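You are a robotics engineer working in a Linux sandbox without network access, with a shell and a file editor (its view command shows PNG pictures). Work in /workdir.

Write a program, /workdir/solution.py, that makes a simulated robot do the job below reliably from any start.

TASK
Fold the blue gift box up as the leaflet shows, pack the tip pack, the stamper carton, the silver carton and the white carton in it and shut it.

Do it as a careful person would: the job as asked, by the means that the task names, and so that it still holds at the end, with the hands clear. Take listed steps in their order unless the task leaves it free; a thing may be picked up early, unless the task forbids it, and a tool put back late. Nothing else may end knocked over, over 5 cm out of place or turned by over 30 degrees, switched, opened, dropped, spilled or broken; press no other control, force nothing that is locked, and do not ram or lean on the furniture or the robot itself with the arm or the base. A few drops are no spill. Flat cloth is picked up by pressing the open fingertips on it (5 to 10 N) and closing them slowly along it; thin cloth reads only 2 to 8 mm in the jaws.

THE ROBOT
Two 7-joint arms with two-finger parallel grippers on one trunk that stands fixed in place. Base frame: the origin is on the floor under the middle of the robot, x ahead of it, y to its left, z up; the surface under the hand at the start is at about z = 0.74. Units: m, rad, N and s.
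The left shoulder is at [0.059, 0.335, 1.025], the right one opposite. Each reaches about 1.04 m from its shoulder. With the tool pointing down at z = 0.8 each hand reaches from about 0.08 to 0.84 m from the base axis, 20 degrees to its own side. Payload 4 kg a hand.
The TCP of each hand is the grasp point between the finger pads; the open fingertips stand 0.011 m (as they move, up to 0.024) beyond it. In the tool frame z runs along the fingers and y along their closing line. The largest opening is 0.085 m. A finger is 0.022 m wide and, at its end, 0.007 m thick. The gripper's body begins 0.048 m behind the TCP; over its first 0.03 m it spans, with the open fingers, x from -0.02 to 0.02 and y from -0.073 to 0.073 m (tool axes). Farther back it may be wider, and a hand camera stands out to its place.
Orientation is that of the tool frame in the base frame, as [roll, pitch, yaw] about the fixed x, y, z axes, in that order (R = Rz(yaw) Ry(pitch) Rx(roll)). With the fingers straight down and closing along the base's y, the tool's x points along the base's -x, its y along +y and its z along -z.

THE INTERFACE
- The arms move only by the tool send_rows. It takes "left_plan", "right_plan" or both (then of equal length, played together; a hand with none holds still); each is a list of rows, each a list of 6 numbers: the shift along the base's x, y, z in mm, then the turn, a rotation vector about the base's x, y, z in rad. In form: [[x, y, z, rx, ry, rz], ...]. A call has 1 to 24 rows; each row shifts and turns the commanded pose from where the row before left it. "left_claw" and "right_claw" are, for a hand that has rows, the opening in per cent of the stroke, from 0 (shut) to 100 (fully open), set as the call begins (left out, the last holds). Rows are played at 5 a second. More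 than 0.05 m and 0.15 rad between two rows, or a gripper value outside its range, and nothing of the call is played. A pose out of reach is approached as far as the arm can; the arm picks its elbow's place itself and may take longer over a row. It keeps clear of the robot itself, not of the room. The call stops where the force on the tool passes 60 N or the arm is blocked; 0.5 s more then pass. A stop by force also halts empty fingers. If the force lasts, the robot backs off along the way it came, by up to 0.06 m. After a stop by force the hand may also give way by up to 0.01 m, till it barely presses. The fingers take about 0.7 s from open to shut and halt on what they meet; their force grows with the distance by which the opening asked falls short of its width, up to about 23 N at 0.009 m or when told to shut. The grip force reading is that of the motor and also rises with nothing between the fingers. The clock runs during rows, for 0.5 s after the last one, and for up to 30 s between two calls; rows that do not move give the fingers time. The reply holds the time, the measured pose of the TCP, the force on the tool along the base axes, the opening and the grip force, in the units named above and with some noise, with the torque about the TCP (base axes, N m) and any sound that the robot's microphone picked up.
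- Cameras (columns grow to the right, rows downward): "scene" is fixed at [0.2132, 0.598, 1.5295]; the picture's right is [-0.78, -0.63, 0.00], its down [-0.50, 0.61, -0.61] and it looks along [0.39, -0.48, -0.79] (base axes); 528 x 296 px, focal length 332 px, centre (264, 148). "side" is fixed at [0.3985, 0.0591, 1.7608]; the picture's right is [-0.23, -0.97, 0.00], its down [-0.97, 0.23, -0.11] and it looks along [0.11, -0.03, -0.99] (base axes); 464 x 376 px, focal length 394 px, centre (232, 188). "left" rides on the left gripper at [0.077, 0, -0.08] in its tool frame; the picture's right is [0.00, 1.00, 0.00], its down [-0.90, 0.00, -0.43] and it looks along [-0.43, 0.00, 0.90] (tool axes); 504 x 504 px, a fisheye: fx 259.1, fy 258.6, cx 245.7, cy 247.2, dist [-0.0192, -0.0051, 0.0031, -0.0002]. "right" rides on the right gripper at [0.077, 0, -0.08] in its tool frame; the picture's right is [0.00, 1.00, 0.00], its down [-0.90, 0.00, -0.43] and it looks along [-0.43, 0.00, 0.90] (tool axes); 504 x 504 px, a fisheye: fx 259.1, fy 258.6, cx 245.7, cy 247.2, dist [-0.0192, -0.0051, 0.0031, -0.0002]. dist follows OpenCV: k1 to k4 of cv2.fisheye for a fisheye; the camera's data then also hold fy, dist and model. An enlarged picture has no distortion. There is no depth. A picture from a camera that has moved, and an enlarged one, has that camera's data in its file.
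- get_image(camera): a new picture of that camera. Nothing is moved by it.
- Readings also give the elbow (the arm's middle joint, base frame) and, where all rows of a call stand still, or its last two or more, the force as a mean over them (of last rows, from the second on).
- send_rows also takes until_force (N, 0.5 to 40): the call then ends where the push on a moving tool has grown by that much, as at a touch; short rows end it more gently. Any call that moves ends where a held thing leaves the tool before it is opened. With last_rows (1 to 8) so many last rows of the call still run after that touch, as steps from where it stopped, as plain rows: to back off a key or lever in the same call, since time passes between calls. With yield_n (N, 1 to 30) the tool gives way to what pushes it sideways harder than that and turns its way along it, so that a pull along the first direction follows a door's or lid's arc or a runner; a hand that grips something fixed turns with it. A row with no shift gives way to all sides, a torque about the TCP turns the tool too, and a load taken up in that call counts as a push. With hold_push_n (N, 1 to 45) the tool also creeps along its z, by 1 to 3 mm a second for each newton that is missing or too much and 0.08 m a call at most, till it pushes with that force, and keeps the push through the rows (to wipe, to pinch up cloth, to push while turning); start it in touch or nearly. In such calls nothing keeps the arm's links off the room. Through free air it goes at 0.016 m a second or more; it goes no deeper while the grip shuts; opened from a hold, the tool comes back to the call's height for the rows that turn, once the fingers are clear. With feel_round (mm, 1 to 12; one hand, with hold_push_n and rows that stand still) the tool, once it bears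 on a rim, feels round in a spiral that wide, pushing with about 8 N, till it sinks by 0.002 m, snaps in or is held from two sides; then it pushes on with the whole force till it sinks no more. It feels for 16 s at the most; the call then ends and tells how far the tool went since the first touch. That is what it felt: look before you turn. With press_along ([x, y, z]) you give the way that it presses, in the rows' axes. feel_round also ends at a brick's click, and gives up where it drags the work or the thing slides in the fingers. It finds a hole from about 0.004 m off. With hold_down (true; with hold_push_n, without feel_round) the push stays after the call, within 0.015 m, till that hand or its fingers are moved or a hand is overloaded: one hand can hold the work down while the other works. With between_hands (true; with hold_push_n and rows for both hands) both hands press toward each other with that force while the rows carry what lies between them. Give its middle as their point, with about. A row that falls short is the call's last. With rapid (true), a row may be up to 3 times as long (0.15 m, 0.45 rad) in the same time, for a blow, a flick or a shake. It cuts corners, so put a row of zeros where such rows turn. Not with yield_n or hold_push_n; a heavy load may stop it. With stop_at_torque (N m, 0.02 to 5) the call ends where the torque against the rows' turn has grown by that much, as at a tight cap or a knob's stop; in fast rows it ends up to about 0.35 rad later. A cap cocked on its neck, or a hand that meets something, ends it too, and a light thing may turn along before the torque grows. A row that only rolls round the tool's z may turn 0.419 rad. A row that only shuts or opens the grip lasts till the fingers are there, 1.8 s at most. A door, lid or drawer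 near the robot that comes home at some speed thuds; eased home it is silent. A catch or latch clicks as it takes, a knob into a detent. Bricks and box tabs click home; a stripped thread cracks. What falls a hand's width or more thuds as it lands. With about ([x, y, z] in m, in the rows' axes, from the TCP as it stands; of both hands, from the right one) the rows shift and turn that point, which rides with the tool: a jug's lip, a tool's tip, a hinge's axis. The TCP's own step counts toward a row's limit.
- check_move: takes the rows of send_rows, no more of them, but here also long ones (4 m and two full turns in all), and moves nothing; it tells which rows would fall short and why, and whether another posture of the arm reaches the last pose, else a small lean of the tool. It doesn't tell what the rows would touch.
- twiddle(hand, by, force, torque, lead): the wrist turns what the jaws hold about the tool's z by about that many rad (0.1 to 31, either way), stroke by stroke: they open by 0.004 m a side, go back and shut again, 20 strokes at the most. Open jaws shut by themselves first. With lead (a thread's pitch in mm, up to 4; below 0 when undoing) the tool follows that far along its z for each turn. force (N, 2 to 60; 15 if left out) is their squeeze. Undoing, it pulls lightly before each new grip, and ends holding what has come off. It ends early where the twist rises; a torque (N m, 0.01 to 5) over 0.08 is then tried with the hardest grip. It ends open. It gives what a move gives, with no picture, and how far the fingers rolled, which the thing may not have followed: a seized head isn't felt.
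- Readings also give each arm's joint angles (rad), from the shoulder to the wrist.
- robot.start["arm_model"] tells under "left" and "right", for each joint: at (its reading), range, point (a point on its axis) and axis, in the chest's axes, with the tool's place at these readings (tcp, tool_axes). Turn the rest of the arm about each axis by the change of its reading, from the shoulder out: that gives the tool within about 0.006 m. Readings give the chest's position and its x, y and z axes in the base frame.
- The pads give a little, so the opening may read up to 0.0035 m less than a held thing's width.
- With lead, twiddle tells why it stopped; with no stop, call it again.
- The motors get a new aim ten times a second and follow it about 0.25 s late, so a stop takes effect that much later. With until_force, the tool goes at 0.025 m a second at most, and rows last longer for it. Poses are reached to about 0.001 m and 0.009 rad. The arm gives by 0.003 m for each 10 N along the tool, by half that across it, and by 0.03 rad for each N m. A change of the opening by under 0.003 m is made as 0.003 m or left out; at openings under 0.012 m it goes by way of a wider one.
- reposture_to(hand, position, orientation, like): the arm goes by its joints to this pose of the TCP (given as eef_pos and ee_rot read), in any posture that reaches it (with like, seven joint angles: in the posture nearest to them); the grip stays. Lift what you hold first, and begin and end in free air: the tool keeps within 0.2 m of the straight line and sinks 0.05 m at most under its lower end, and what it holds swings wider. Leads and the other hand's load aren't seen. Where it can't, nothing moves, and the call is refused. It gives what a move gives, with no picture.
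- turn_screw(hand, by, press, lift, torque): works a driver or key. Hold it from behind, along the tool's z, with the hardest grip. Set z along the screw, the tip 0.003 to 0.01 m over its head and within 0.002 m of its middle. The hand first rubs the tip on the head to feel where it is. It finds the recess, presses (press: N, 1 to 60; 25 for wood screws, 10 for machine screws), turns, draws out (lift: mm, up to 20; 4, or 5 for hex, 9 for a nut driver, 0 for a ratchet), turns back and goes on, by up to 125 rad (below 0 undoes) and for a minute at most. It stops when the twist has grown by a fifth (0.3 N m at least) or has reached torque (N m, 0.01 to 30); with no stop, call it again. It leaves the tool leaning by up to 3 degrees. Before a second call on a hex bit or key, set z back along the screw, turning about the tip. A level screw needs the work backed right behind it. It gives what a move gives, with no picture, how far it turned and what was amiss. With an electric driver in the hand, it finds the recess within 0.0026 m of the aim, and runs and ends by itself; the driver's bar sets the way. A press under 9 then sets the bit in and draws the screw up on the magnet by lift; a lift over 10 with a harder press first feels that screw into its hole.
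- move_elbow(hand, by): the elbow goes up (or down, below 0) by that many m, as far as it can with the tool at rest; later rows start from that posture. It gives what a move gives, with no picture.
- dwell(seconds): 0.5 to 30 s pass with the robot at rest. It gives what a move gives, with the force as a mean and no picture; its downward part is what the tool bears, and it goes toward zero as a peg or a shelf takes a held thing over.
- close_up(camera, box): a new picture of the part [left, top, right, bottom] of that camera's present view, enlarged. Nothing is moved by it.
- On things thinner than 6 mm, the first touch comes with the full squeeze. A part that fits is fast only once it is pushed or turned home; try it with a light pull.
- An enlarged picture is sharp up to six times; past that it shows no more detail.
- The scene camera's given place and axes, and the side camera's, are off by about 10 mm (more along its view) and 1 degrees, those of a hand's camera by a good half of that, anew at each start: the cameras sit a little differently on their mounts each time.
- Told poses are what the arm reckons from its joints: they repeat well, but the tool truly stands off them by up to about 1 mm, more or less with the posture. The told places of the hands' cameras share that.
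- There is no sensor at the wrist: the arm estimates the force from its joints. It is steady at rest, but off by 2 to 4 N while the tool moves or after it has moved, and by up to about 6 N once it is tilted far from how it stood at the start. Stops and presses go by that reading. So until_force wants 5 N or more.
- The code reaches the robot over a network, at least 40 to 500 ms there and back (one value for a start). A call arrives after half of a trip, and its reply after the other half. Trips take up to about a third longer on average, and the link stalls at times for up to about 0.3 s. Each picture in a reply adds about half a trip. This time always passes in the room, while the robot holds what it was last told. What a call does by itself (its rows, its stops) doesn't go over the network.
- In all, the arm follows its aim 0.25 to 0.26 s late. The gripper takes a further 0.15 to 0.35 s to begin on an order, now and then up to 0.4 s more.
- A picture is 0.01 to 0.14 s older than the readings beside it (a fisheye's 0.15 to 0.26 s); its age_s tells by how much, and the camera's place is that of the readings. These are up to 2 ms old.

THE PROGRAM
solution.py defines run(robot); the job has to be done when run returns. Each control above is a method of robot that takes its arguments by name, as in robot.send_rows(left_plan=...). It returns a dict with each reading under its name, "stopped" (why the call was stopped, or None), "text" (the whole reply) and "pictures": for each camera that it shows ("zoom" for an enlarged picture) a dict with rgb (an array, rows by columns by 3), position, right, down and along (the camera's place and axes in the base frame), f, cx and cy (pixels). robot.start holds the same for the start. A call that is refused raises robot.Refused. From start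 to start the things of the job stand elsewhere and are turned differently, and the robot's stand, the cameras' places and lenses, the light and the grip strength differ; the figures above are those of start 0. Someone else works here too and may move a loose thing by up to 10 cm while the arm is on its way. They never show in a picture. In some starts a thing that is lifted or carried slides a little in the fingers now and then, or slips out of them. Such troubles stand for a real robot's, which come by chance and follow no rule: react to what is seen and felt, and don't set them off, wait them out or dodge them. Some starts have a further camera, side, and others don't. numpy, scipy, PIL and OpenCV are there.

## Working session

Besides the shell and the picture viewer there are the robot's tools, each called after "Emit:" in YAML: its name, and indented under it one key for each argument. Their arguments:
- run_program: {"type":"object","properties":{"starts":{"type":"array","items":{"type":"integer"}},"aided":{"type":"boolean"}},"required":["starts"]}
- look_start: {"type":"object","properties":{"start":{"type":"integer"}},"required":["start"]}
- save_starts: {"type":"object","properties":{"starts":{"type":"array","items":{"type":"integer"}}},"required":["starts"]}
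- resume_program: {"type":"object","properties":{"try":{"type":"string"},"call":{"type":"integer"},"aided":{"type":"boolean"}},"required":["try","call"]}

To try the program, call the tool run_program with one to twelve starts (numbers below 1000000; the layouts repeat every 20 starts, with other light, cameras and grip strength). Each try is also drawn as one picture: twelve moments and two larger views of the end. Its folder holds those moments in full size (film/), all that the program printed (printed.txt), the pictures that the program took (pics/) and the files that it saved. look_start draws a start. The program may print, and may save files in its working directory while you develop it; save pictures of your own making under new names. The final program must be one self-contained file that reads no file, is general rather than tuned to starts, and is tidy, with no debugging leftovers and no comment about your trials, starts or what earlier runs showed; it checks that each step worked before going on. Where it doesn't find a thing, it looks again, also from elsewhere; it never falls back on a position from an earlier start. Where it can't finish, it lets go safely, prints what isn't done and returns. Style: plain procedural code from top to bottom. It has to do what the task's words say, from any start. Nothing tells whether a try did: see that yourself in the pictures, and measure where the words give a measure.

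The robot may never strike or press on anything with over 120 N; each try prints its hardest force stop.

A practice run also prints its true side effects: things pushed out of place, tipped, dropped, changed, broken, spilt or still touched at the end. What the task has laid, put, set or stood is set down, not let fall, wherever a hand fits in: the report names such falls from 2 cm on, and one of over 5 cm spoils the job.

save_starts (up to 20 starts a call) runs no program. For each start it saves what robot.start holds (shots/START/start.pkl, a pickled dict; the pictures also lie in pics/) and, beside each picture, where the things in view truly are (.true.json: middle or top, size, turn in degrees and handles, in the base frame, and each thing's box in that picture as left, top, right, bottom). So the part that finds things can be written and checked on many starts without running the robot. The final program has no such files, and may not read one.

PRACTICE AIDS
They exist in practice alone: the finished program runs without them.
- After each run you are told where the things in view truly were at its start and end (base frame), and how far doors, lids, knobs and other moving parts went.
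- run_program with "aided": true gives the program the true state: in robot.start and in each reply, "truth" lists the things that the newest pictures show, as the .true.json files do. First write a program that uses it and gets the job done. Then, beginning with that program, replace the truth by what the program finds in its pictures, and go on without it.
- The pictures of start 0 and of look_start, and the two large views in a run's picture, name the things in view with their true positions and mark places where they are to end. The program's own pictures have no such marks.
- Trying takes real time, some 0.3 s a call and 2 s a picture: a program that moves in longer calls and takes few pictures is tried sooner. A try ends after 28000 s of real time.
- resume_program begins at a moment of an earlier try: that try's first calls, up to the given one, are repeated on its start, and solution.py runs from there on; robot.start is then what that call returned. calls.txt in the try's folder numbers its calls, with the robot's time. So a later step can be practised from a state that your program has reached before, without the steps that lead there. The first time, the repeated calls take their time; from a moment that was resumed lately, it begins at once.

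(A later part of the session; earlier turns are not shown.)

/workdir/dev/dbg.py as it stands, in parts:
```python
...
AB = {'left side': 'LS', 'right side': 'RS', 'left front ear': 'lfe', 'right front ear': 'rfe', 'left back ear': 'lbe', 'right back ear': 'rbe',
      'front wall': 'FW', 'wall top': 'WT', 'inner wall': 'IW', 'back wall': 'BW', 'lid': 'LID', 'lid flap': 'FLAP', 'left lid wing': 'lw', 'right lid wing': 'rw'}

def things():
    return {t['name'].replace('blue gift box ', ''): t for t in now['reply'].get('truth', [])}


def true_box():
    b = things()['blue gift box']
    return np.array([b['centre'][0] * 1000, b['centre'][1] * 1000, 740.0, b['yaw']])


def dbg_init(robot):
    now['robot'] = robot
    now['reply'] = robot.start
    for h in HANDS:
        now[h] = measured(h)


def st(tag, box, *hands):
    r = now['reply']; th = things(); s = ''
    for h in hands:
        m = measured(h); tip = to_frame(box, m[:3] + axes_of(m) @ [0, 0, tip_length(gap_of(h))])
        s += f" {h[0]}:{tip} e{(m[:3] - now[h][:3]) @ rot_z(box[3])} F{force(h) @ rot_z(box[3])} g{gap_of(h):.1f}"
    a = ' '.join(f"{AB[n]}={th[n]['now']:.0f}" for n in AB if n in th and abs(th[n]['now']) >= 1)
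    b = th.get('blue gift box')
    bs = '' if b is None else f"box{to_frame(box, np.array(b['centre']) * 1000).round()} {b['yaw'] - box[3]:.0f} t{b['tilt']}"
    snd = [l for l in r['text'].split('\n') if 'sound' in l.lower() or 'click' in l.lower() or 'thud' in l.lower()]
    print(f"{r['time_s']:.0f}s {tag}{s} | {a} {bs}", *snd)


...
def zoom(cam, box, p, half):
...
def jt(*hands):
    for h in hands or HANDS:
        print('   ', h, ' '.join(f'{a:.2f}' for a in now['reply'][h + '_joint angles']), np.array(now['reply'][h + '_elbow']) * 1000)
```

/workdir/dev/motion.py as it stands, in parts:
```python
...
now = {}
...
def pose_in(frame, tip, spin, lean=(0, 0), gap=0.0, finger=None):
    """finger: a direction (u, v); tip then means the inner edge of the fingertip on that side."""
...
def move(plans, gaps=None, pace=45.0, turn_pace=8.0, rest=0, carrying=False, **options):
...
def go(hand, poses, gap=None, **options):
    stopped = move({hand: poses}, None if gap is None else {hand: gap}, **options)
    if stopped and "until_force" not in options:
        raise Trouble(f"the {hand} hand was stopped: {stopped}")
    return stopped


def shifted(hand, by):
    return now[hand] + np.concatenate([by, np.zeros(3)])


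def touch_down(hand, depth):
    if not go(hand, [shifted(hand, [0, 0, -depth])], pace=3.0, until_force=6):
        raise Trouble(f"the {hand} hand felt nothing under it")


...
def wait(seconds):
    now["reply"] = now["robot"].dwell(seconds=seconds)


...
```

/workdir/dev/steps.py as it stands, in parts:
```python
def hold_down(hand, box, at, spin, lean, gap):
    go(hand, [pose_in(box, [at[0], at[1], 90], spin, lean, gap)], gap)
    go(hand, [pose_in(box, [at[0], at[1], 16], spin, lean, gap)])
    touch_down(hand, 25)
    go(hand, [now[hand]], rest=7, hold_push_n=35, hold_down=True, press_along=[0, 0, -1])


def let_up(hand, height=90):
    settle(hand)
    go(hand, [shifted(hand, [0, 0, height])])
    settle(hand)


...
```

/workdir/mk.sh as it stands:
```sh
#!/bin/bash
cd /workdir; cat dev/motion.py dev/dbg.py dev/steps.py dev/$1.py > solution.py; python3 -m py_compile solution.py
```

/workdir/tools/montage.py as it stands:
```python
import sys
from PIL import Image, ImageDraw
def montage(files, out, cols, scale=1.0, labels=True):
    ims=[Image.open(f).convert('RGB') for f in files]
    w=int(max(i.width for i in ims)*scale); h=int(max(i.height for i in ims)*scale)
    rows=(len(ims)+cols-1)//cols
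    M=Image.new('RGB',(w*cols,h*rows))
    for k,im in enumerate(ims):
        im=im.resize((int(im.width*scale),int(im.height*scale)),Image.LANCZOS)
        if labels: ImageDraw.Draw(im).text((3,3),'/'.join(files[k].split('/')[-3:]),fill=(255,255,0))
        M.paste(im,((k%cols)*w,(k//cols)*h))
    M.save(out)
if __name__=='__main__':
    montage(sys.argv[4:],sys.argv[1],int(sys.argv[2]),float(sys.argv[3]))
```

View /workdir/view/blank.png

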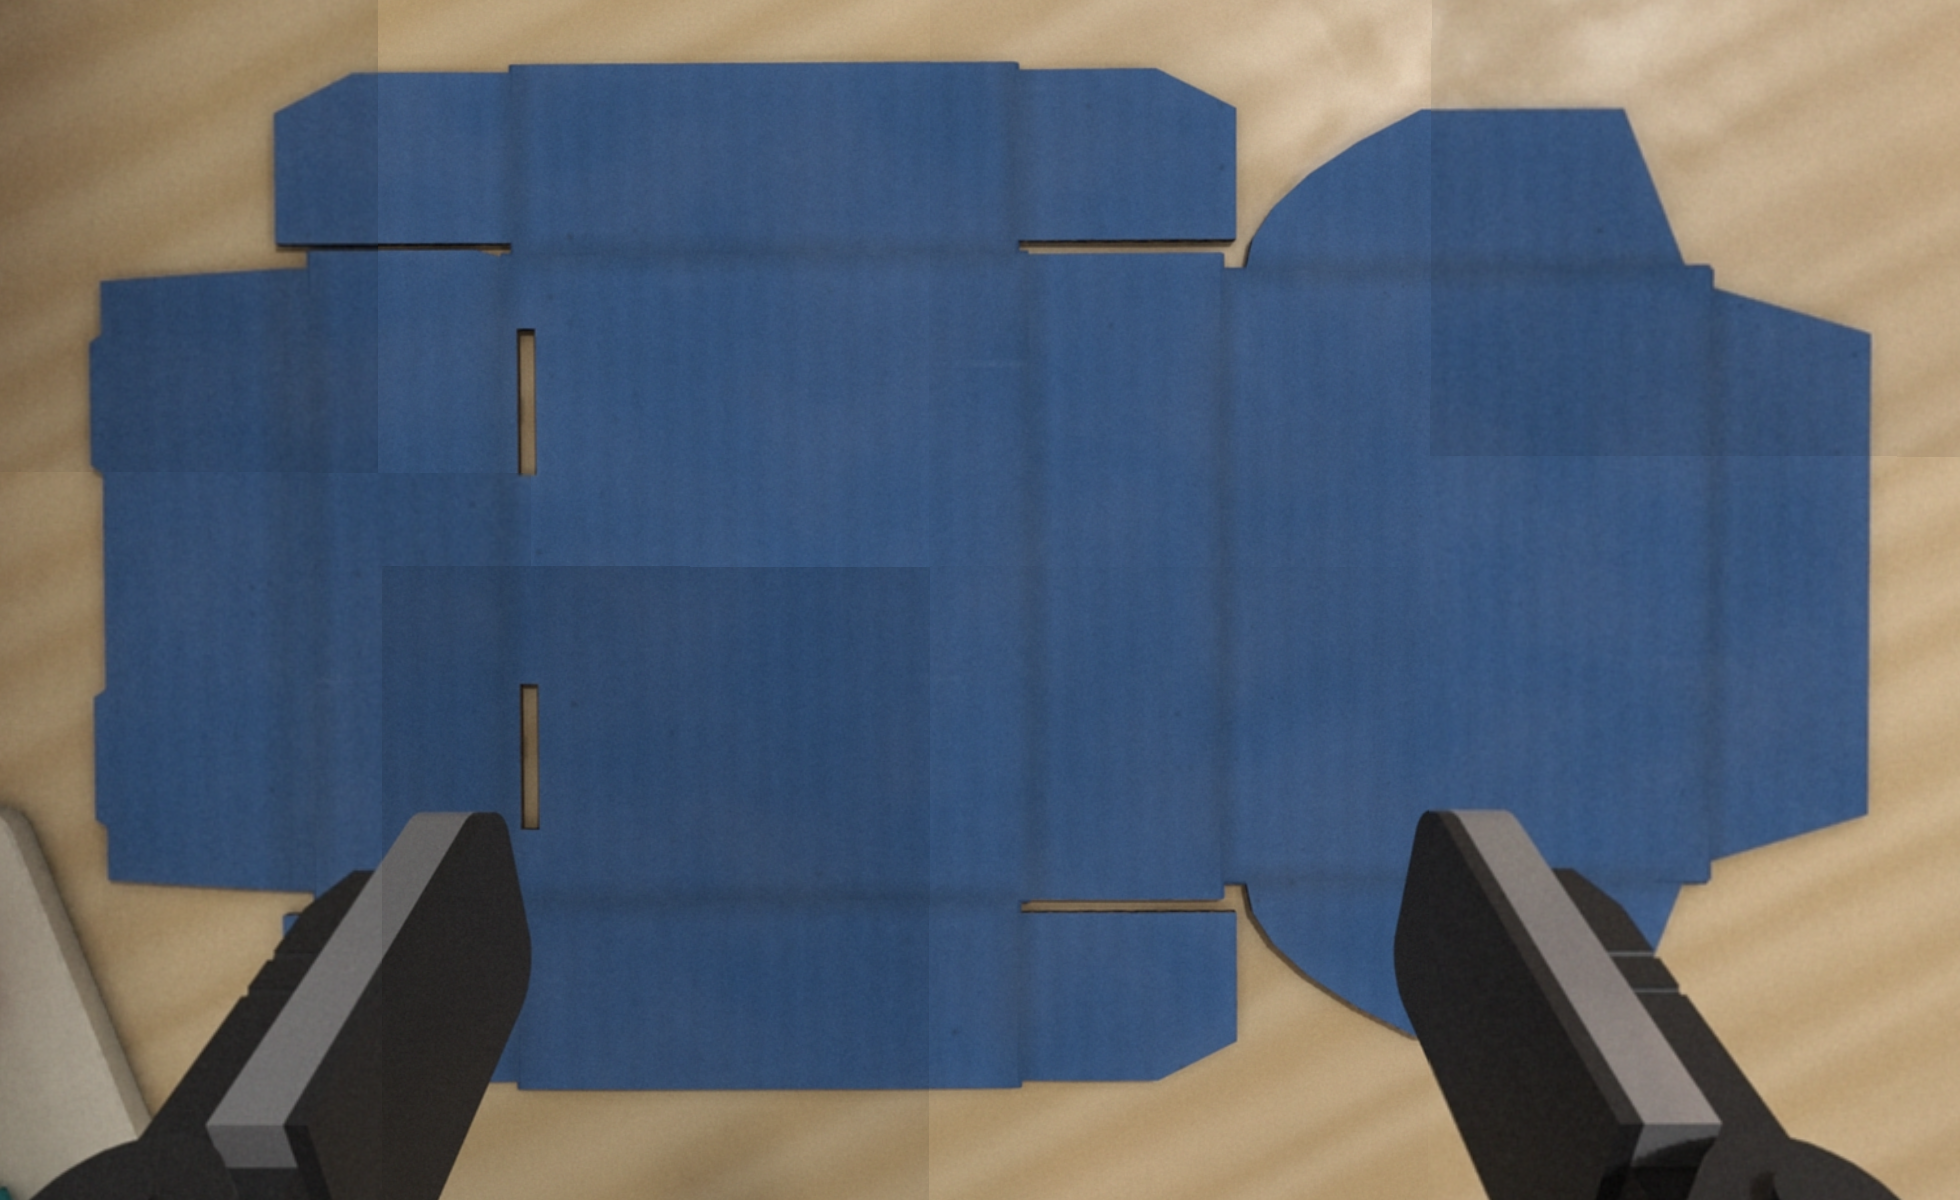

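```bash
cd /workdir && python3 tools/montage.py view/m.png 1 2.0 $(ls runs/028_start1/pics/*zoom.png | tail -1)
```

```text
(no output)
```

View /workdir/view/m.png

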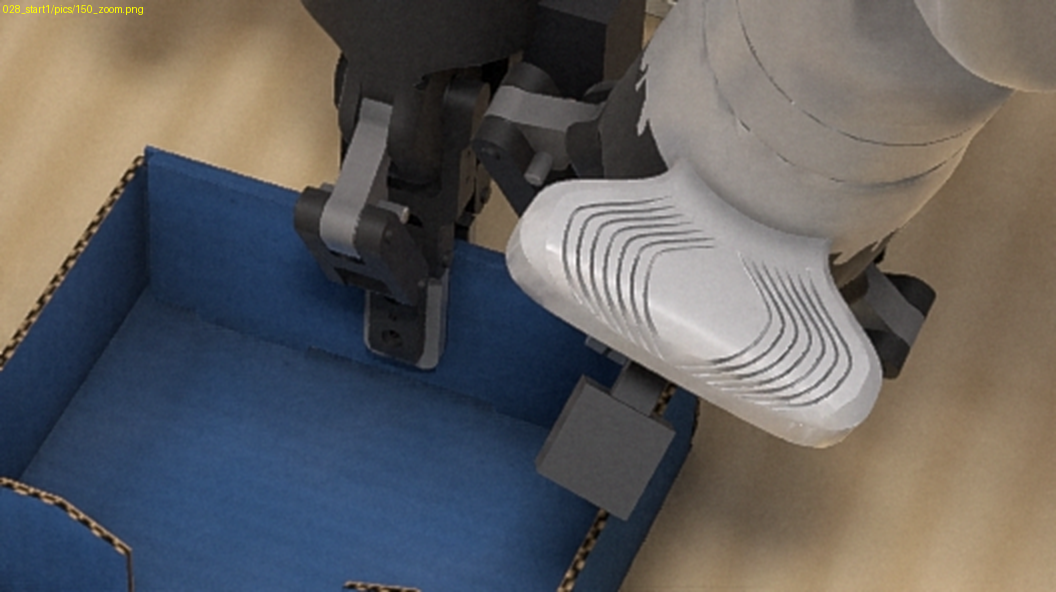

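```bash
cd /workdir && cat > dev/e10.py <<'EOF'


def run(robot):
    dbg_init(robot)
    zoom('scene', np.array([501, 171, 740, -7.0]), [0, -70, 20], 130)
    box = true_box()
    R = lambda u, z, lean: pose_in(box, [u, -63.3, z], 0, (lean, 0), 9)
    go('right', [now['right']], 15, rest=2)
    go('right', [R(0, 32, 0), R(25, 32, -35)], pace=5.0, turn_pace=4.0, rest=2)
    st('tilt', box, 'right')
    stop = go('right', [R(25, 9, -35)], pace=2.0, until_force=8)
    st(f'touch {stop is not None}', box, 'right')
    go('right', [now['right']], 0, rest=4)
    st('shut', box, 'right')
    for k in range(5):
        go('right', [shifted('right', [0, 0, -5])], pace=3.0, rest=2)
        st(f'k{k}', box, 'right')
    zoom('scene', box, [0, -60, 40], 80)
    go('right', [shifted('right', [0, 0, 22])], pace=3.0)
    go('right', [now['right']], 60, rest=4)
    wait(2)
    st('rest', box, 'right')
EOF
./mk.sh e10
```

```text
(no output)
```

Emit:
resume_program:
  try: "026_start1"
  call: 103
  aided: true

```text
start 1: the program ran to its end; ended at 249 s after 15 calls; force stops 0; side effects: gift box is still touched; gift box inner is still touched; picture: runs/029_start1/film.png
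truly, at the start (base frame, m): blue gift box middle [0.504, 0.174, 0.741], turned -7.0 degrees; tip pack middle [0.504, -0.108, 0.756], turned 167.0 degrees; blue gift box inside top [0.504, 0.176, 0.743], turned -7.0 degrees; stamper carton middle [0.491, -0.18, 0.76], turned 170.0 degrees; silver carton middle [0.48, -0.247, 0.759], turned 168.0 degrees; white carton middle [0.469, -0.31, 0.759], turned 169.0 degrees; blue gift box back wall middle [0.514, 0.264, 0.741], turned to -0.0 degrees (shut 90.0, open 0.0); blue gift box left side middle [0.399, 0.186, 0.741], turned to -0.0 degrees (shut 90.0, open 0.0); blue gift box left back ear middle [0.409, 0.276, 0.741], turned to 0.0 degrees (shut 90.0, open 0.0); blue gift box right side middle [0.609, 0.162, 0.741], turned to -0.0 degrees (shut 90.0, open 0.0); blue gift box right back ear middle [0.619, 0.251, 0.741], turned to 0.0 degrees (shut 90.0, open 0.0); blue gift box front wall middle [0.493, 0.084, 0.741], turned to -0.0 degrees (shut 90.0, open 0.0); blue gift box lid middle [0.524, 0.349, 0.741], turned to -0.0 degrees (shut 90.0, open 0.0); blue gift box wall top middle [0.49, 0.057, 0.741], turned to -0.0 degrees (shut 90.0, open 0.0); blue gift box left front ear middle [0.388, 0.094, 0.741], turned to -0.0 degrees (shut 90.0, open 0.0); blue gift box left lid wing middle [0.43, 0.363, 0.741], turned to 0.0 degrees (shut 90.0, open 0.0)
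truly, at the end (base frame, m): blue gift box middle [0.503, 0.171, 0.741], turned -7.0 degrees; tip pack middle [0.504, -0.108, 0.756], turned 167.0 degrees; blue gift box inside top [0.503, 0.173, 0.743], turned -7.0 degrees; stamper carton middle [0.491, -0.18, 0.76], turned 170.0 degrees; silver carton middle [0.48, -0.247, 0.759], turned 168.0 degrees; white carton middle [0.469, -0.31, 0.759], turned 169.0 degrees; blue gift box front wall middle [0.495, 0.104, 0.766], turned to 86.8 degrees (shut 90.0, open 0.0); blue gift box inner wall middle [0.497, 0.122, 0.777], turned to 97.5 degrees (shut 90.0, open 0.0); blue gift box wall top middle [0.495, 0.105, 0.792], turned to 44.9 degrees (shut 90.0, open 0.0); blue gift box back wall middle [0.513, 0.261, 0.742], turned to 0.7 degrees (shut 90.0, open 0.0); blue gift box right back ear middle [0.566, 0.229, 0.767], turned to 87.2 degrees (shut 90.0, open 0.0); blue gift box left back ear middle [0.454, 0.236, 0.767], turned to 100.1 degrees (shut 90.0, open 0.0); blue gift box left front ear middle [0.443, 0.114, 0.767], turned to 89.3 degrees (shut 90.0, open 0.0); blue gift box right side middle [0.585, 0.162, 0.766], turned to 87.4 degrees (shut 90.0, open 0.0); blue gift box left side middle [0.421, 0.181, 0.766], turned to 87.4 degrees (shut 90.0, open 0.0); blue gift box lid middle [0.523, 0.346, 0.742], turned to -0.3 degrees (shut 90.0, open 0.0)
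truly, parts that move: blue gift box back wall turns from 90 (shut) to 0 (open) degrees: -0 at the start, -0 to 0.7 on the way, 0.7 at the end; blue gift box left side turns from 90 (shut) to 0 (open) degrees: -0 at the start, -0 to 88 on the way, 87.4 at the end; blue gift box left back ear turns from 90 (shut) to 0 (open) degrees: 0 at the start, 0 to 100.1 on the way, 100.1 at the end; blue gift box right side turns from 90 (shut) to 0 (open) degrees: -0 at the start, -0 to 88 on the way, 87.4 at the end; blue gift box right back ear turns from 90 (shut) to 0 (open) degrees: 0 at the start, 0 to 87.3 on the way, 87.2 at the end; blue gift box front wall turns from 90 (shut) to 0 (open) degrees: -0 at the start, -0 to 90.6 on the way, 86.8 at the end; blue gift box lid turns from 90 (shut) to 0 (open) degrees: -0 at the start, -0.3 to -0 on the way, -0.3 at the end; blue gift box wall top turns from 90 (shut) to 0 (open) degrees: -0 at the start, -0 to 61 on the way, 44.9 at the end
227s tilt r:[ 24.3 -62.6  31. ] e[-0.7  0.7 -1. ] F[-1.5  4.6 -0.3] g16.1 | LS=88 RS=88 rfe=90 lbe=100 rbe=87 FW=90 WT=49 IW=119 box[ 0. -1.  1.] 0 t0
230s touch False r:[ 24.9 -64.1   9.3] e[-0.1 -0.7  0.2] F[-1.2  3.2  4.2] g15.7 | LS=88 RS=88 rfe=90 lbe=100 rbe=87 FW=90 WT=55 IW=121 box[ 0. -1.  1.] 0 t0
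232s shut r:[ 24.9 -63.6   9.2] e[-0.1 -0.2  0.2] F[0.  2.9 4.2] g9.1 | LS=88 RS=88 rfe=90 lbe=100 rbe=87 FW=91 WT=58 IW=121 box[ 1. -1.  1.] 0 t0
234s k0 r:[ 24.9 -63.7   9.1] e[-0.1 -0.3  5.1] F[-1.8  0.8 12.4] g9.1 | LS=88 RS=88 rfe=90 lbe=100 rbe=87 FW=90 WT=59 IW=120 box[ 1. -1.  1.] 0 t0
235s k1 r:[ 24.9 -63.6   9. ] e[-0.1 -0.3 10. ] F[-3.9 -1.8 20.7] g9.1 | LS=88 RS=88 rfe=90 lbe=100 rbe=87 FW=90 WT=60 IW=120 box[ 1. -1.  1.] 0 t0
237s k2 r:[ 25.  -63.6   9. ] e[-0.1 -0.3 14.9] F[-6.3 -4.  28.8] g9.5 | LS=88 RS=88 rfe=90 lbe=100 rbe=87 FW=90 WT=60 IW=120 box[ 1. -1.  1.] 0 t0
239s k3 r:[ 25.2 -63.6   9. ] e[-0.  -0.3 19.8] F[-8.5 -6.4 37. ] g9.5 | LS=88 RS=88 rfe=90 lbe=100 rbe=87 FW=90 WT=60 IW=119 box[ 1. -1.  1.] 0 t0
240s k4 r:[ 25.5 -63.5   8.6] e[ 0.2 -0.3 24.4] F[-10.7  -9.1  45.4] g9.5 | LS=88 RS=88 rfe=90 lbe=100 rbe=87 FW=90 WT=61 IW=119 box[ 1. -1.  1.] 0 t0
249s rest r:[ 22.5 -63.4  12.9] e[ 0.6 -0.3  2.1] F[0.5 1.4 0. ] g60.5 | LS=87 RS=87 lfe=89 rfe=89 lbe=100 rbe=87 FW=87 WT=45 IW=98 box[ 1. -1.  1.] 0 t0
```

```bash
cd /workdir && sed -i 's/R(25, 32, -35)/R(30, 32, -45)/; s/R(25, 9, -35)/R(30, 10, -45)/' dev/e10.py && ./mk.sh e10
```

```text
(no output)
```

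Emit:
resume_program:
  try: "026_start1"
  call: 103
  aided: true

```text
start 1: the program ran to its end; ended at 250 s after 15 calls; force stops 0; side effects: gift box is still touched; gift box roll is still touched; gift box inner is still touched; picture: runs/030_start1/film.png
truly, at the start (base frame, m): blue gift box middle [0.504, 0.174, 0.741], turned -7.0 degrees; tip pack middle [0.504, -0.108, 0.756], turned 167.0 degrees; blue gift box inside top [0.504, 0.176, 0.743], turned -7.0 degrees; stamper carton middle [0.491, -0.18, 0.76], turned 170.0 degrees; silver carton middle [0.48, -0.247, 0.759], turned 168.0 degrees; white carton middle [0.469, -0.31, 0.759], turned 169.0 degrees; blue gift box back wall middle [0.514, 0.264, 0.741], turned to -0.0 degrees (shut 90.0, open 0.0); blue gift box left side middle [0.399, 0.186, 0.741], turned to -0.0 degrees (shut 90.0, open 0.0); blue gift box left back ear middle [0.409, 0.276, 0.741], turned to 0.0 degrees (shut 90.0, open 0.0); blue gift box right side middle [0.609, 0.162, 0.741], turned to -0.0 degrees (shut 90.0, open 0.0); blue gift box right back ear middle [0.619, 0.251, 0.741], turned to 0.0 degrees (shut 90.0, open 0.0); blue gift box front wall middle [0.493, 0.084, 0.741], turned to -0.0 degrees (shut 90.0, open 0.0); blue gift box lid middle [0.524, 0.349, 0.741], turned to -0.0 degrees (shut 90.0, open 0.0); blue gift box wall top middle [0.49, 0.057, 0.741], turned to -0.0 degrees (shut 90.0, open 0.0); blue gift box left front ear middle [0.388, 0.094, 0.741], turned to -0.0 degrees (shut 90.0, open 0.0); blue gift box left lid wing middle [0.43, 0.363, 0.741], turned to 0.0 degrees (shut 90.0, open 0.0)
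truly, at the end (base frame, m): blue gift box middle [0.503, 0.171, 0.741], turned -7.0 degrees; tip pack middle [0.504, -0.108, 0.756], turned 167.0 degrees; blue gift box inside top [0.503, 0.173, 0.743], turned -7.0 degrees; stamper carton middle [0.491, -0.18, 0.76], turned 170.0 degrees; silver carton middle [0.48, -0.247, 0.759], turned 168.0 degrees; white carton middle [0.469, -0.31, 0.759], turned 169.0 degrees; blue gift box front wall middle [0.495, 0.105, 0.766], turned to 90.2 degrees (shut 90.0, open 0.0); blue gift box inner wall middle [0.497, 0.124, 0.774], turned to 95.1 degrees (shut 90.0, open 0.0); blue gift box wall top middle [0.496, 0.108, 0.792], turned to 50.9 degrees (shut 90.0, open 0.0); blue gift box back wall middle [0.513, 0.261, 0.742], turned to 0.7 degrees (shut 90.0, open 0.0); blue gift box right back ear middle [0.566, 0.229, 0.766], turned to 87.2 degrees (shut 90.0, open 0.0); blue gift box left back ear middle [0.454, 0.236, 0.766], turned to 100.1 degrees (shut 90.0, open 0.0); blue gift box right side middle [0.585, 0.162, 0.766], turned to 87.6 degrees (shut 90.0, open 0.0); blue gift box left side middle [0.421, 0.181, 0.766], turned to 87.6 degrees (shut 90.0, open 0.0); blue gift box lid middle [0.523, 0.346, 0.742], turned to -0.3 degrees (shut 90.0, open 0.0); blue gift box right lid wing middle [0.618, 0.338, 0.742], turned to 0.1 degrees (shut 90.0, open 0.0)
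truly, parts that move: blue gift box back wall turns from 90 (shut) to 0 (open) degrees: -0 at the start, -0 to 0.7 on the way, 0.7 at the end; blue gift box left side turns from 90 (shut) to 0 (open) degrees: -0 at the start, -0 to 88.1 on the way, 87.6 at the end; blue gift box left back ear turns from 90 (shut) to 0 (open) degrees: 0 at the start, 0 to 100.1 on the way, 100.1 at the end; blue gift box right side turns from 90 (shut) to 0 (open) degrees: -0 at the start, -0 to 88.1 on the way, 87.6 at the end; blue gift box right back ear turns from 90 (shut) to 0 (open) degrees: 0 at the start, 0 to 87.3 on the way, 87.2 at the end; blue gift box front wall turns from 90 (shut) to 0 (open) degrees: -0 at the start, -0 to 90.5 on the way, 90.2 at the end; blue gift box lid turns from 90 (shut) to 0 (open) degrees: -0 at the start, -0.3 to -0 on the way, -0.3 at the end; blue gift box wall top turns from 90 (shut) to 0 (open) degrees: -0 at the start, -0 to 63.4 on the way, 50.9 at the end
227s tilt r:[ 29.3 -62.8  31.8] e[-0.7  0.5 -0.3] F[-0.9  3.6 -0.1] g16.1 | LS=88 RS=88 rfe=90 lbe=100 rbe=87 FW=90 WT=50 IW=119 box[ 0. -1.  1.] 0 t0
230s touch False r:[ 29.7 -64.2  11.1] e[-0.2 -0.8  1.1] F[-0.5  2.6  5.5] g15.7 | LS=88 RS=88 rfe=90 lbe=100 rbe=87 FW=90 WT=56 IW=120 box[ 1. -1.  1.] 0 t0
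232s shut r:[ 29.7 -63.6  10.6] e[-0.2 -0.2  0.7] F[0.2 2.4 6.4] g9.1 | LS=88 RS=88 rfe=90 lbe=100 rbe=87 FW=90 WT=59 IW=120 box[ 1. -1.  1.] 0 t0
234s k0 r:[ 29.8 -63.6  10.6] e[-0.2 -0.3  5.6] F[-2.   1.3 13.4] g9.1 | LS=88 RS=88 rfe=90 lbe=100 rbe=87 FW=90 WT=60 IW=120 box[ 1. -1.  1.] 0 t0
235s k1 r:[ 29.8 -63.7  10.4] e[-0.2 -0.3 10.4] F[-4.3 -2.9 22.3] g9.5 | LS=88 RS=88 rfe=90 lbe=100 rbe=87 FW=90 WT=61 IW=119 box[ 1. -1.  1.] 0 t0
237s k2 r:[ 29.9 -63.6  10.3] e[-0.1 -0.3 15.3] F[-6.3 -3.4 31.1] g9.5 | LS=88 RS=88 rfe=90 lbe=100 rbe=87 FW=90 WT=61 IW=118 box[ 1. -1.  1.] 0 t0
239s k3 r:[ 29.8 -63.7  10.3] e[-0.2 -0.4 20.3] F[-7.8 -5.1 40. ] g9.5 | LS=88 RS=88 rfe=90 lbe=100 rbe=87 FW=90 WT=62 IW=118 box[ 1. -1.  1.] 0 t0
240s k4 r:[ 30.  -63.6  10.1] e[ 0.  -0.3 25.1] F[-12.  -10.3  47.8] g9.5 | LS=88 RS=88 rfe=90 lbe=100 rbe=87 FW=90 WT=63 IW=116 box[ 1. -1.  1.] 0 t0
250s rest r:[ 26.3 -64.8  15. ] e[ 0.5 -1.6  4.1] F[-1.  -0.6  2.9] g60.5 | LS=88 RS=88 rfe=90 lbe=100 rbe=87 FW=90 WT=51 IW=95 box[ 1. -1.  1.] 0 t0
```

```bash
cd /workdir
cat > dev/e10.py <<'EOF'


def run(robot):
    dbg_init(robot)
    zoom('scene', np.array([501, 171, 740, -7.0]), [0, -70, 20], 130)
    box = true_box()
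    R = lambda u, z, lean: pose_in(box, [u, -63.3, z], 0, (lean, 0), 9)
    go('right', [now['right']], 15, rest=2)
    go('right', [R(0, 20, 0), R(45, 20, 10)], pace=8.0, turn_pace=4.0, rest=1)
    go('right', [now['right']], 0, rest=4)
    st('shut', box, 'right')
    let_up('left', 80)
    L = lambda z: pose_in(box, [-48, -62, z], 90, (-15, 10), 0)
    go('left', [pose_in(box, [-48, 0, 90], 90, (-15, 20), 0), L(72)], 0, pace=20.0)
    st('over', box, 'left', 'right')
    for z in (50, 45, 40, 35):
        go('left', [L(z)], pace=3.0, rest=2)
        st(f'z{z}', box, 'left', 'right')
    go('right', [R(45, 10, 10)], pace=3.0, rest=2)
    st(f'rdown', box, 'left', 'right')
    zoom('scene', box, [0, -60, 40], 80)
    go('left', [L(80)], pace=6.0, rest=2)
    st('up', box, 'right')
    go('right', [R(45, 20, 10)], 60, rest=4)
    wait(2)
    st('rest', box, 'right')
EOF
./mk.sh e10
```

```text
(no output)
```

Emit:
resume_program:
  try: "026_start1"
  call: 103
  aided: true

```text
start 1: the program ran to its end; ended at 251 s after 17 calls; force stops 0; side effects: none; picture: runs/031_start1/film.png
truly, at the start (base frame, m): blue gift box middle [0.504, 0.174, 0.741], turned -7.0 degrees; tip pack middle [0.504, -0.108, 0.756], turned 167.0 degrees; blue gift box inside top [0.504, 0.176, 0.743], turned -7.0 degrees; stamper carton middle [0.491, -0.18, 0.76], turned 170.0 degrees; silver carton middle [0.48, -0.247, 0.759], turned 168.0 degrees; white carton middle [0.469, -0.31, 0.759], turned 169.0 degrees; blue gift box back wall middle [0.514, 0.264, 0.741], turned to -0.0 degrees (shut 90.0, open 0.0); blue gift box left side middle [0.399, 0.186, 0.741], turned to -0.0 degrees (shut 90.0, open 0.0); blue gift box left back ear middle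 [0.409, 0.276, 0.741], turned to 0.0 degrees (shut 90.0, open 0.0); blue gift box right side middle [0.609, 0.162, 0.741], turned to -0.0 degrees (shut 90.0, open 0.0); blue gift box right back ear middle [0.619, 0.251, 0.741], turned to 0.0 degrees (shut 90.0, open 0.0); blue gift box front wall middle [0.493, 0.084, 0.741], turned to -0.0 degrees (shut 90.0, open 0.0); blue gift box lid middle [0.524, 0.349, 0.741], turned to -0.0 degrees (shut 90.0, open 0.0); blue gift box wall top middle [0.49, 0.057, 0.741], turned to -0.0 degrees (shut 90.0, open 0.0); blue gift box left front ear middle [0.388, 0.094, 0.741], turned to -0.0 degrees (shut 90.0, open 0.0); blue gift box left lid wing middle [0.43, 0.363, 0.741], turned to 0.0 degrees (shut 90.0, open 0.0)
truly, at the end (base frame, m): blue gift box middle [0.505, 0.169, 0.742], turned -7.0 degrees; tip pack middle [0.504, -0.108, 0.756], turned 167.0 degrees; blue gift box inside top [0.505, 0.171, 0.743], turned -7.0 degrees; stamper carton middle [0.491, -0.18, 0.76], turned 170.0 degrees; silver carton middle [0.48, -0.247, 0.759], turned 168.0 degrees; white carton middle [0.469, -0.31, 0.759], turned 169.0 degrees; blue gift box right front ear middle [0.549, 0.1, 0.766], turned to 89.6 degrees (shut 90.0, open 0.0); blue gift box wall top middle [0.497, 0.106, 0.791], turned to 73.2 degrees (shut 90.0, open 0.0); blue gift box inner wall middle [0.497, 0.11, 0.768], turned to 105.6 degrees (shut 90.0, open 0.0); blue gift box front wall middle [0.497, 0.103, 0.766], turned to 89.7 degrees (shut 90.0, open 0.0); blue gift box right side middle [0.586, 0.159, 0.766], turned to 88.5 degrees (shut 90.0, open 0.0); blue gift box left front ear middle [0.444, 0.113, 0.766], turned to 89.6 degrees (shut 90.0,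 open 0.0); blue gift box left side middle [0.423, 0.179, 0.766], turned to 88.5 degrees (shut 90.0, open 0.0); blue gift box right back ear middle [0.567, 0.227, 0.766], turned to 87.3 degrees (shut 90.0, open 0.0); blue gift box left back ear middle [0.457, 0.234, 0.766], turned to 100.1 degrees (shut 90.0, open 0.0); blue gift box back wall middle [0.516, 0.259, 0.742], turned to -0.0 degrees (shut 90.0, open 0.0)
truly, parts that move: blue gift box back wall turns from 90 (shut) to 0 (open) degrees: -0 at the start, -0.6 to 0.7 on the way, -0 at the end; blue gift box left side turns from 90 (shut) to 0 (open) degrees: -0 at the start, -0 to 88.8 on the way, 88.5 at the end; blue gift box left back ear turns from 90 (shut) to 0 (open) degrees: 0 at the start, 0 to 100.1 on the way, 100.1 at the end; blue gift box right side turns from 90 (shut) to 0 (open) degrees: -0 at the start, -0 to 88.8 on the way, 88.5 at the end; blue gift box right back ear turns from 90 (shut) to 0 (open) degrees: 0 at the start, 0 to 87.3 on the way, 87.3 at the end; blue gift box front wall turns from 90 (shut) to 0 (open) degrees: -0 at the start, -0 to 90.6 on the way, 89.7 at the end; blue gift box lid turns from 90 (shut) to 0 (open) degrees: -0 at the start, -0.3 to -0 on the way, -0.1 at the end; blue gift box wall top turns from 90 (shut) to 0 (open) degrees: -0 at the start, -0 to 78.6 on the way, 73.2 at the end
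227s shut r:[ 44.1 -63.5  18.2] e[-0.9 -0.2 -1.8] F[-1.5  3.4  0.2] g9.1 | LS=88 RS=88 rfe=90 lbe=100 rbe=87 FW=91 WT=58 IW=121 box[ 0. -1.  1.] 0 t0
232s over l:[-48.6 -62.2  72.3] e[-0.6 -0.1  0.2] F[ 2.3 -0.   0.9] g0.0 r:[ 45.9 -65.1  18. ] e[ 0.9 -1.8 -2. ] F[-0.   0.4 -0.3] g9.1 | LS=88 RS=88 rfe=90 lbe=100 rbe=87 FW=90 WT=59 IW=120 box[ 2. -2.  2.] 0 t0
235s z50 l:[-48.2 -63.   53.8] e[-0.4 -0.8  3.7] F[0.4 0.9 9.6] g0.0 r:[ 46.  -65.2  18. ] e[ 1.  -1.9 -2. ] F[ 0.7  0.3 -0.5] g9.1 | LS=88 RS=88 rfe=90 lbe=100 rbe=87 FW=90 WT=59 IW=120 box[ 2. -2.  2.] 0 t0
236s z45 l:[-48.1 -63.3  53.5] e[-0.2 -1.1  8.4] F[-2.7  2.  18.8] g0.0 r:[ 46.1 -65.2  18. ] e[ 1.1 -2.  -2. ] F[ 1.6 -0.1 -0.5] g9.1 | LS=88 RS=88 rfe=90 lbe=100 rbe=87 FW=90 WT=60 IW=120 box[ 3. -2.  2.] 0 t1
238s z40 l:[-48.  -63.4  53.4] e[-0.2 -1.1 13.2] F[-4.7  1.7 29. ] g0.0 r:[ 46.3 -65.3  18. ] e[ 1.2 -2.  -2. ] F[ 2.7 -0.2 -0.2] g9.1 | LS=88 RS=88 rfe=90 lbe=100 rbe=87 FW=90 WT=60 IW=119 box[ 3. -2.  2.] 0 t1
240s z35 l:[-47.7 -63.7  53.1] e[-0.  -1.3 17.9] F[-7.9  3.  39.6] g0.0 r:[ 46.5 -65.5  17.9] e[ 1.4 -2.2 -2.1] F[ 3.  -0.3 -0.5] g9.1 | LS=88 RS=88 rfe=90 lbe=100 rbe=87 FW=90 WT=61 IW=119 box[ 3. -3.  2.] 0 t1
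242s rdown l:[-47.4 -62.9  52.3] e[ 0.2 -0.5 17.1] F[-6.8  4.  36.8] g0.0 r:[ 46.6 -65.2  16.8] e[ 1.6 -1.9  6.8] F[-0.9 -5.5 10.9] g9.1 | LS=88 RS=88 rfe=90 lbe=100 rbe=87 FW=90 WT=71 IW=109 box[ 3. -3.  2.] 0 t1
245s up r:[ 47.  -65.1  15.9] e[ 2.  -1.8  5.9] F[ 0.  -2.7  8.9] g9.5 | LS=89 RS=89 lfe=90 rfe=90 lbe=100 rbe=87 FW=90 WT=79 IW=102 box[ 3. -2.  2.] 0 t0
250s rest r:[ 47.2 -65.1  23.9] e[ 1.3 -1.8 -1.5] F[0.4 0.5 0.7] g59.8 | LS=88 RS=88 lfe=90 rfe=90 lbe=100 rbe=87 FW=90 WT=73 IW=106 box[ 3. -3.  2.] 0 t0
```

```bash
cd /workdir && tail -1 runs/031_start1/calls.txt
python3 - <<'EOF'
s=open('dev/dbg.py').read()
s=s.replace("""def dbg_init(robot):
    now['robot'] = robot
""","""class Spy:
    def __init__(self, robot):
        self.robot = robot; self.start = robot.start; self.Refused = robot.Refused
    def __getattr__(self, name):
        def call(**k):
            r = getattr(self.robot, name)(**k)
            for l in r['text'].split('\\n'):
                if not l.startswith(('left_', 'right_', 'time_s', 'chest', 'left joints', 'right joints')) and name not in ('get_image', 'close_up') and l.strip() and 'by as much as was asked' not in l and 'held thing left' not in l:
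                    print('   >>', l[:200])
            return r
        return call


def dbg_init(robot):
    now['robot'] = Spy(robot)
""")
s=s.replace("""    snd = [l for l in r['text'].split('\\n') if 'sound' in l.lower() or 'click' in l.lower() or 'thud' in l.lower()]
""","").replace(", *snd)",")")
s=s.replace("""for n in AB if n in th and abs(th[n]['now']) >= 1)""","""for n in AB if n in th and abs(th[n]['now']) >= 1 and AB[n] not in HIDE)""")
s=s.replace("def things():","HIDE = []\n\n\ndef things():")
open('dev/dbg.py','w').write(s)
EOF
cat > dev/e11.py <<'EOF'


def run(robot):
    dbg_init(robot)
    zoom('scene', np.array([501, 171, 740, -7.0]), [0, -70, 20], 130)
    box = true_box()
    print({k: v for k, v in things()['wall top'].items()})
    go('left', [pose_in(box, [0, 80, 120], 90, (0, 10))])
    P = lambda v, z, gap: pose_in(box, [0, v, z], 0, (0, 0), gap)
    go('right', [pose_in(box, [45, -63, 80], 0, (0, 0), 60)], pace=15.0)
    st('up', box, 'right')
    go('right', [P(-61.5, 72, 0)], 0, rest=3)
    for z in (48, 42, 36, 30, 25):
        go('right', [P(-61.5, z, 0)], pace=3.0, rest=2)
        st(f'z{z}', box, 'right')
    wait(4)
    st('dwell', box, 'right')
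    go('right', [P(-62, 80, 0)], pace=6.0, rest=2)
    st('up', box, 'right')
    zoom('scene', box, [0, -60, 40], 80)
    wait(2)
    st('rest', box, 'right')
EOF
./mk.sh e11
```

```text
120 250.4 s dwell
```

Emit:
resume_program:
  try: "031_start1"
  call: 120
  aided: true

```text
start 1: the program ran to its end; ended at 277 s after 14 calls; force stops 0; side effects: none; picture: runs/032_start1/film.png
truly, at the start (base frame, m): blue gift box middle [0.504, 0.174, 0.741], turned -7.0 degrees; tip pack middle [0.504, -0.108, 0.756], turned 167.0 degrees; blue gift box inside top [0.504, 0.176, 0.743], turned -7.0 degrees; stamper carton middle [0.491, -0.18, 0.76], turned 170.0 degrees; silver carton middle [0.48, -0.247, 0.759], turned 168.0 degrees; white carton middle [0.469, -0.31, 0.759], turned 169.0 degrees; blue gift box back wall middle [0.514, 0.264, 0.741], turned to -0.0 degrees (shut 90.0, open 0.0); blue gift box left side middle [0.399, 0.186, 0.741], turned to -0.0 degrees (shut 90.0, open 0.0); blue gift box left back ear middle [0.409, 0.276, 0.741], turned to 0.0 degrees (shut 90.0, open 0.0); blue gift box right side middle [0.609, 0.162, 0.741], turned to -0.0 degrees (shut 90.0, open 0.0); blue gift box right back ear middle [0.619, 0.251, 0.741], turned to 0.0 degrees (shut 90.0, open 0.0); blue gift box front wall middle [0.493, 0.084, 0.741], turned to -0.0 degrees (shut 90.0, open 0.0); blue gift box lid middle [0.524, 0.349, 0.741], turned to -0.0 degrees (shut 90.0, open 0.0); blue gift box wall top middle [0.49, 0.057, 0.741], turned to -0.0 degrees (shut 90.0, open 0.0); blue gift box left front ear middle [0.388, 0.094, 0.741], turned to -0.0 degrees (shut 90.0, open 0.0); blue gift box left lid wing middle [0.43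, 0.363, 0.741], turned to 0.0 degrees (shut 90.0, open 0.0)
truly, at the end (base frame, m): blue gift box middle [0.505, 0.169, 0.742], turned -7.0 degrees; tip pack middle [0.504, -0.108, 0.756], turned 167.0 degrees; blue gift box inside top [0.505, 0.171, 0.743], turned -7.0 degrees; stamper carton middle [0.491, -0.18, 0.76], turned 170.0 degrees; silver carton middle [0.48, -0.247, 0.759], turned 168.0 degrees; white carton middle [0.469, -0.31, 0.759], turned 169.0 degrees; blue gift box wall top middle [0.497, 0.106, 0.79], turned to 90.4 degrees (shut 90.0, open 0.0); blue gift box inner wall middle [0.498, 0.11, 0.766], turned to 88.7 degrees (shut 90.0, open 0.0); blue gift box front wall middle [0.497, 0.103, 0.766], turned to 89.4 degrees (shut 90.0, open 0.0); blue gift box left side middle [0.424, 0.179, 0.766], turned to 89.5 degrees (shut 90.0, open 0.0); blue gift box right side middle [0.586, 0.159, 0.766], turned to 89.5 degrees (shut 90.0, open 0.0); blue gift box right back ear middle [0.567, 0.227, 0.766], turned to 87.2 degrees (shut 90.0, open 0.0); blue gift box left back ear middle [0.457, 0.234, 0.766], turned to 100.1 degrees (shut 90.0, open 0.0); blue gift box back wall middle [0.516, 0.259, 0.742], turned to -0.1 degrees (shut 90.0, open 0.0); blue gift box lid middle [0.526, 0.344, 0.742], turned to 0.1 degrees (shut 90.0, open 0.0); blue gift box left lid wing middle [0.432, 0.359, 0.742], turned to 0.1 degrees (shut 90.0, open 0.0)
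truly, parts that move: blue gift box back wall turns from 90 (shut) to 0 (open) degrees: -0 at the start, -0.6 to 0.7 on the way, -0.1 at the end; blue gift box left side turns from 90 (shut) to 0 (open) degrees: -0 at the start, -0 to 89.5 on the way, 89.5 at the end; blue gift box left back ear turns from 90 (shut) to 0 (open) degrees: 0 at the start, 0 to 100.1 on the way, 100.1 at the end; blue gift box right side turns from 90 (shut) to 0 (open) degrees: -0 at the start, -0 to 89.5 on the way, 89.5 at the end; blue gift box right back ear turns from 90 (shut) to 0 (open) degrees: 0 at the start, 0 to 87.3 on the way, 87.2 at the end; blue gift box front wall turns from 90 (shut) to 0 (open) degrees: -0 at the start, -0 to 90.7 on the way, 89.4 at the end; blue gift box lid turns from 90 (shut) to 0 (open) degrees: -0 at the start, -0.3 to 0.1 on the way, 0.1 at the end; blue gift box wall top turns from 90 (shut) to 0 (open) degrees: -0 at the start, -0 to 91.2 on the way, 90.4 at the end
{'name': 'blue gift box wall top', 'centre': [0.497, 0.106, 0.791], 'moves': 'turns', 'axis': [-0.99, 0.12, 0.0], 'pivot': [0.497, 0.103, 0.79], 'now': 73.2, 'shut_open': [90.0, 0.0]}
255s up r:[ 44.7 -63.9  80.2] e[-0.3 -0.8  0.3] F[ 0.  -1.2  0.1] g59.8 | LS=88 RS=88 rfe=90 lbe=100 rbe=87 FW=90 WT=73 IW=106 box[0. 0. 2.] 0 t0
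259s z48 r:[ -0.4 -61.   52.6] e[-0.5  0.5  4.6] F[-1.9 -1.8  4.3] g0.0 | LS=88 RS=88 rfe=90 lbe=100 rbe=87 FW=90 WT=73 IW=105 box[0. 0. 1.] 0 t0
261s z42 r:[ -0.5 -59.9  51.7] e[-0.6  1.5  9.7] F[-2.2 -1.8 10.7] g0.0 | LS=89 RS=89 rfe=91 lbe=100 rbe=87 FW=90 WT=77 IW=102 box[0. 0. 1.] 0 t0
   >> heard: click, click
263s z36 r:[ -0.4 -59.7  51.4] e[-0.5  1.6 15.4] F[-4.6 -4.  19.8] g0.0 | LS=89 RS=89 rfe=91 lbe=100 rbe=87 FW=91 WT=80 IW=99 box[0. 0. 1.] 0 t0
264s z30 r:[ -0.2 -59.6  51.2] e[-0.3  1.7 21.2] F[-6.6 -6.4 27.1] g0.0 | LS=89 RS=89 rfe=91 lbe=100 rbe=87 FW=91 WT=82 IW=98 box[0. 0. 1.] 0 t0
266s z25 r:[ -0.2 -59.4  50.3] e[-0.3  1.9 25.3] F[-8.2 -8.7 34. ] g0.0 | LS=89 RS=89 rfe=90 lbe=100 rbe=87 FW=91 WT=89 IW=91 box[-0.  1.  1.] 0 t0
271s dwell r:[  0.2 -59.   50.1] e[ 0.   2.3 25.1] F[-7.8 -8.  33.5] g0.0 | LS=89 RS=89 rfe=90 lbe=100 rbe=87 FW=91 WT=91 IW=89 box[-0.  1.  1.] 0 t0
274s up r:[ -0.4 -61.8  80.8] e[-0.5  0.3  0.8] F[-0.9  1.7  1. ] g0.0 | LS=90 RS=90 rfe=90 lbe=100 rbe=87 FW=89 WT=90 IW=89 box[0. 0. 2.] 0 t0
277s rest r:[ -0.3 -61.7  80.8] e[-0.4  0.3  0.8] F[-0.8  1.6  0.8] g0.0 | LS=90 RS=90 rfe=90 lbe=100 rbe=87 FW=89 WT=90 IW=89 box[0. 0. 2.] 0 t0
```

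```bash
cd /workdir && tail -1 runs/032_start1/calls.txt
cat >> dev/steps.py <<'EOF'


def raise_panel(box, hinge, out, length, spin, top, gap=32.0, tilt=8.0):
    hinge, out = np.array(hinge, float), np.array(out, float)

    def at(reach, height):
        return pose_in(box, [*(hinge + reach * out), height], spin, tilt * out, gap, out)
    go("left", [at(length + 6, 90)], gap)
    go("left", [at(length + 6, 9)])
    touch_down("left", 18)
    floor = now["left"][2] - at(0, 0)[2] - 1.0
    go("left", [at(length + 6, floor), at(length - 11, floor)], pace=3.0)
    st('edge', box, 'left')
    go("left", [at((length - 11) * np.cos(a), floor + (length - 5.5) * np.sin(a)) for a in np.radians(np.arange(5, 56, 5))], pace=4.0)
    st('up', box, 'left')
    r = length - 11
    arc = [at(r * np.cos(a) + 1.5 * np.sin(a), 1.5 + r * np.sin(a)) for a in np.radians(np.arange(60, top + 1, 5))]
    go("left", arc, pace=8.0)
    wait(4)
    st('over', box, 'left', 'right')
    go("left", arc[::-2] + [at(20, 32), at(20, 90)], pace=15.0)
    st('rest', box)
EOF
cat > dev/e12.py <<'EOF'


def run(robot):
    dbg_init(robot)
    HIDE.extend('LS RS lfe rfe FW WT IW lbe rbe'.split())
    zoom('side', np.array([501, 171, 740, -7.0]), [0, 120, 20], 170)
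    box = true_box()
    move({'left': [pose_in(box, [-80, 260, 120], 90)], 'right': [pose_in(box, [0, 60, 120], -90, (0, -30))]})
    hold_down('right', box, (0, 145), -90, (0, -30), 40)
    jt()
    box = true_box()
    for su in (-1, 1):
        raise_panel(box, (77 * su, 192), (su, 0), 39, 90, 135)
    go('left', [pose_in(box, [60, 260, 100], 0)])
    raise_panel(box, (0, 237.8), (0, 1), 39, 0, 135)
    jt()
    zoom('scene', box, [0, 150, 20], 150)
    wait(0.5)
EOF
./mk.sh e12
```

```text
134 277.3 s dwell
```

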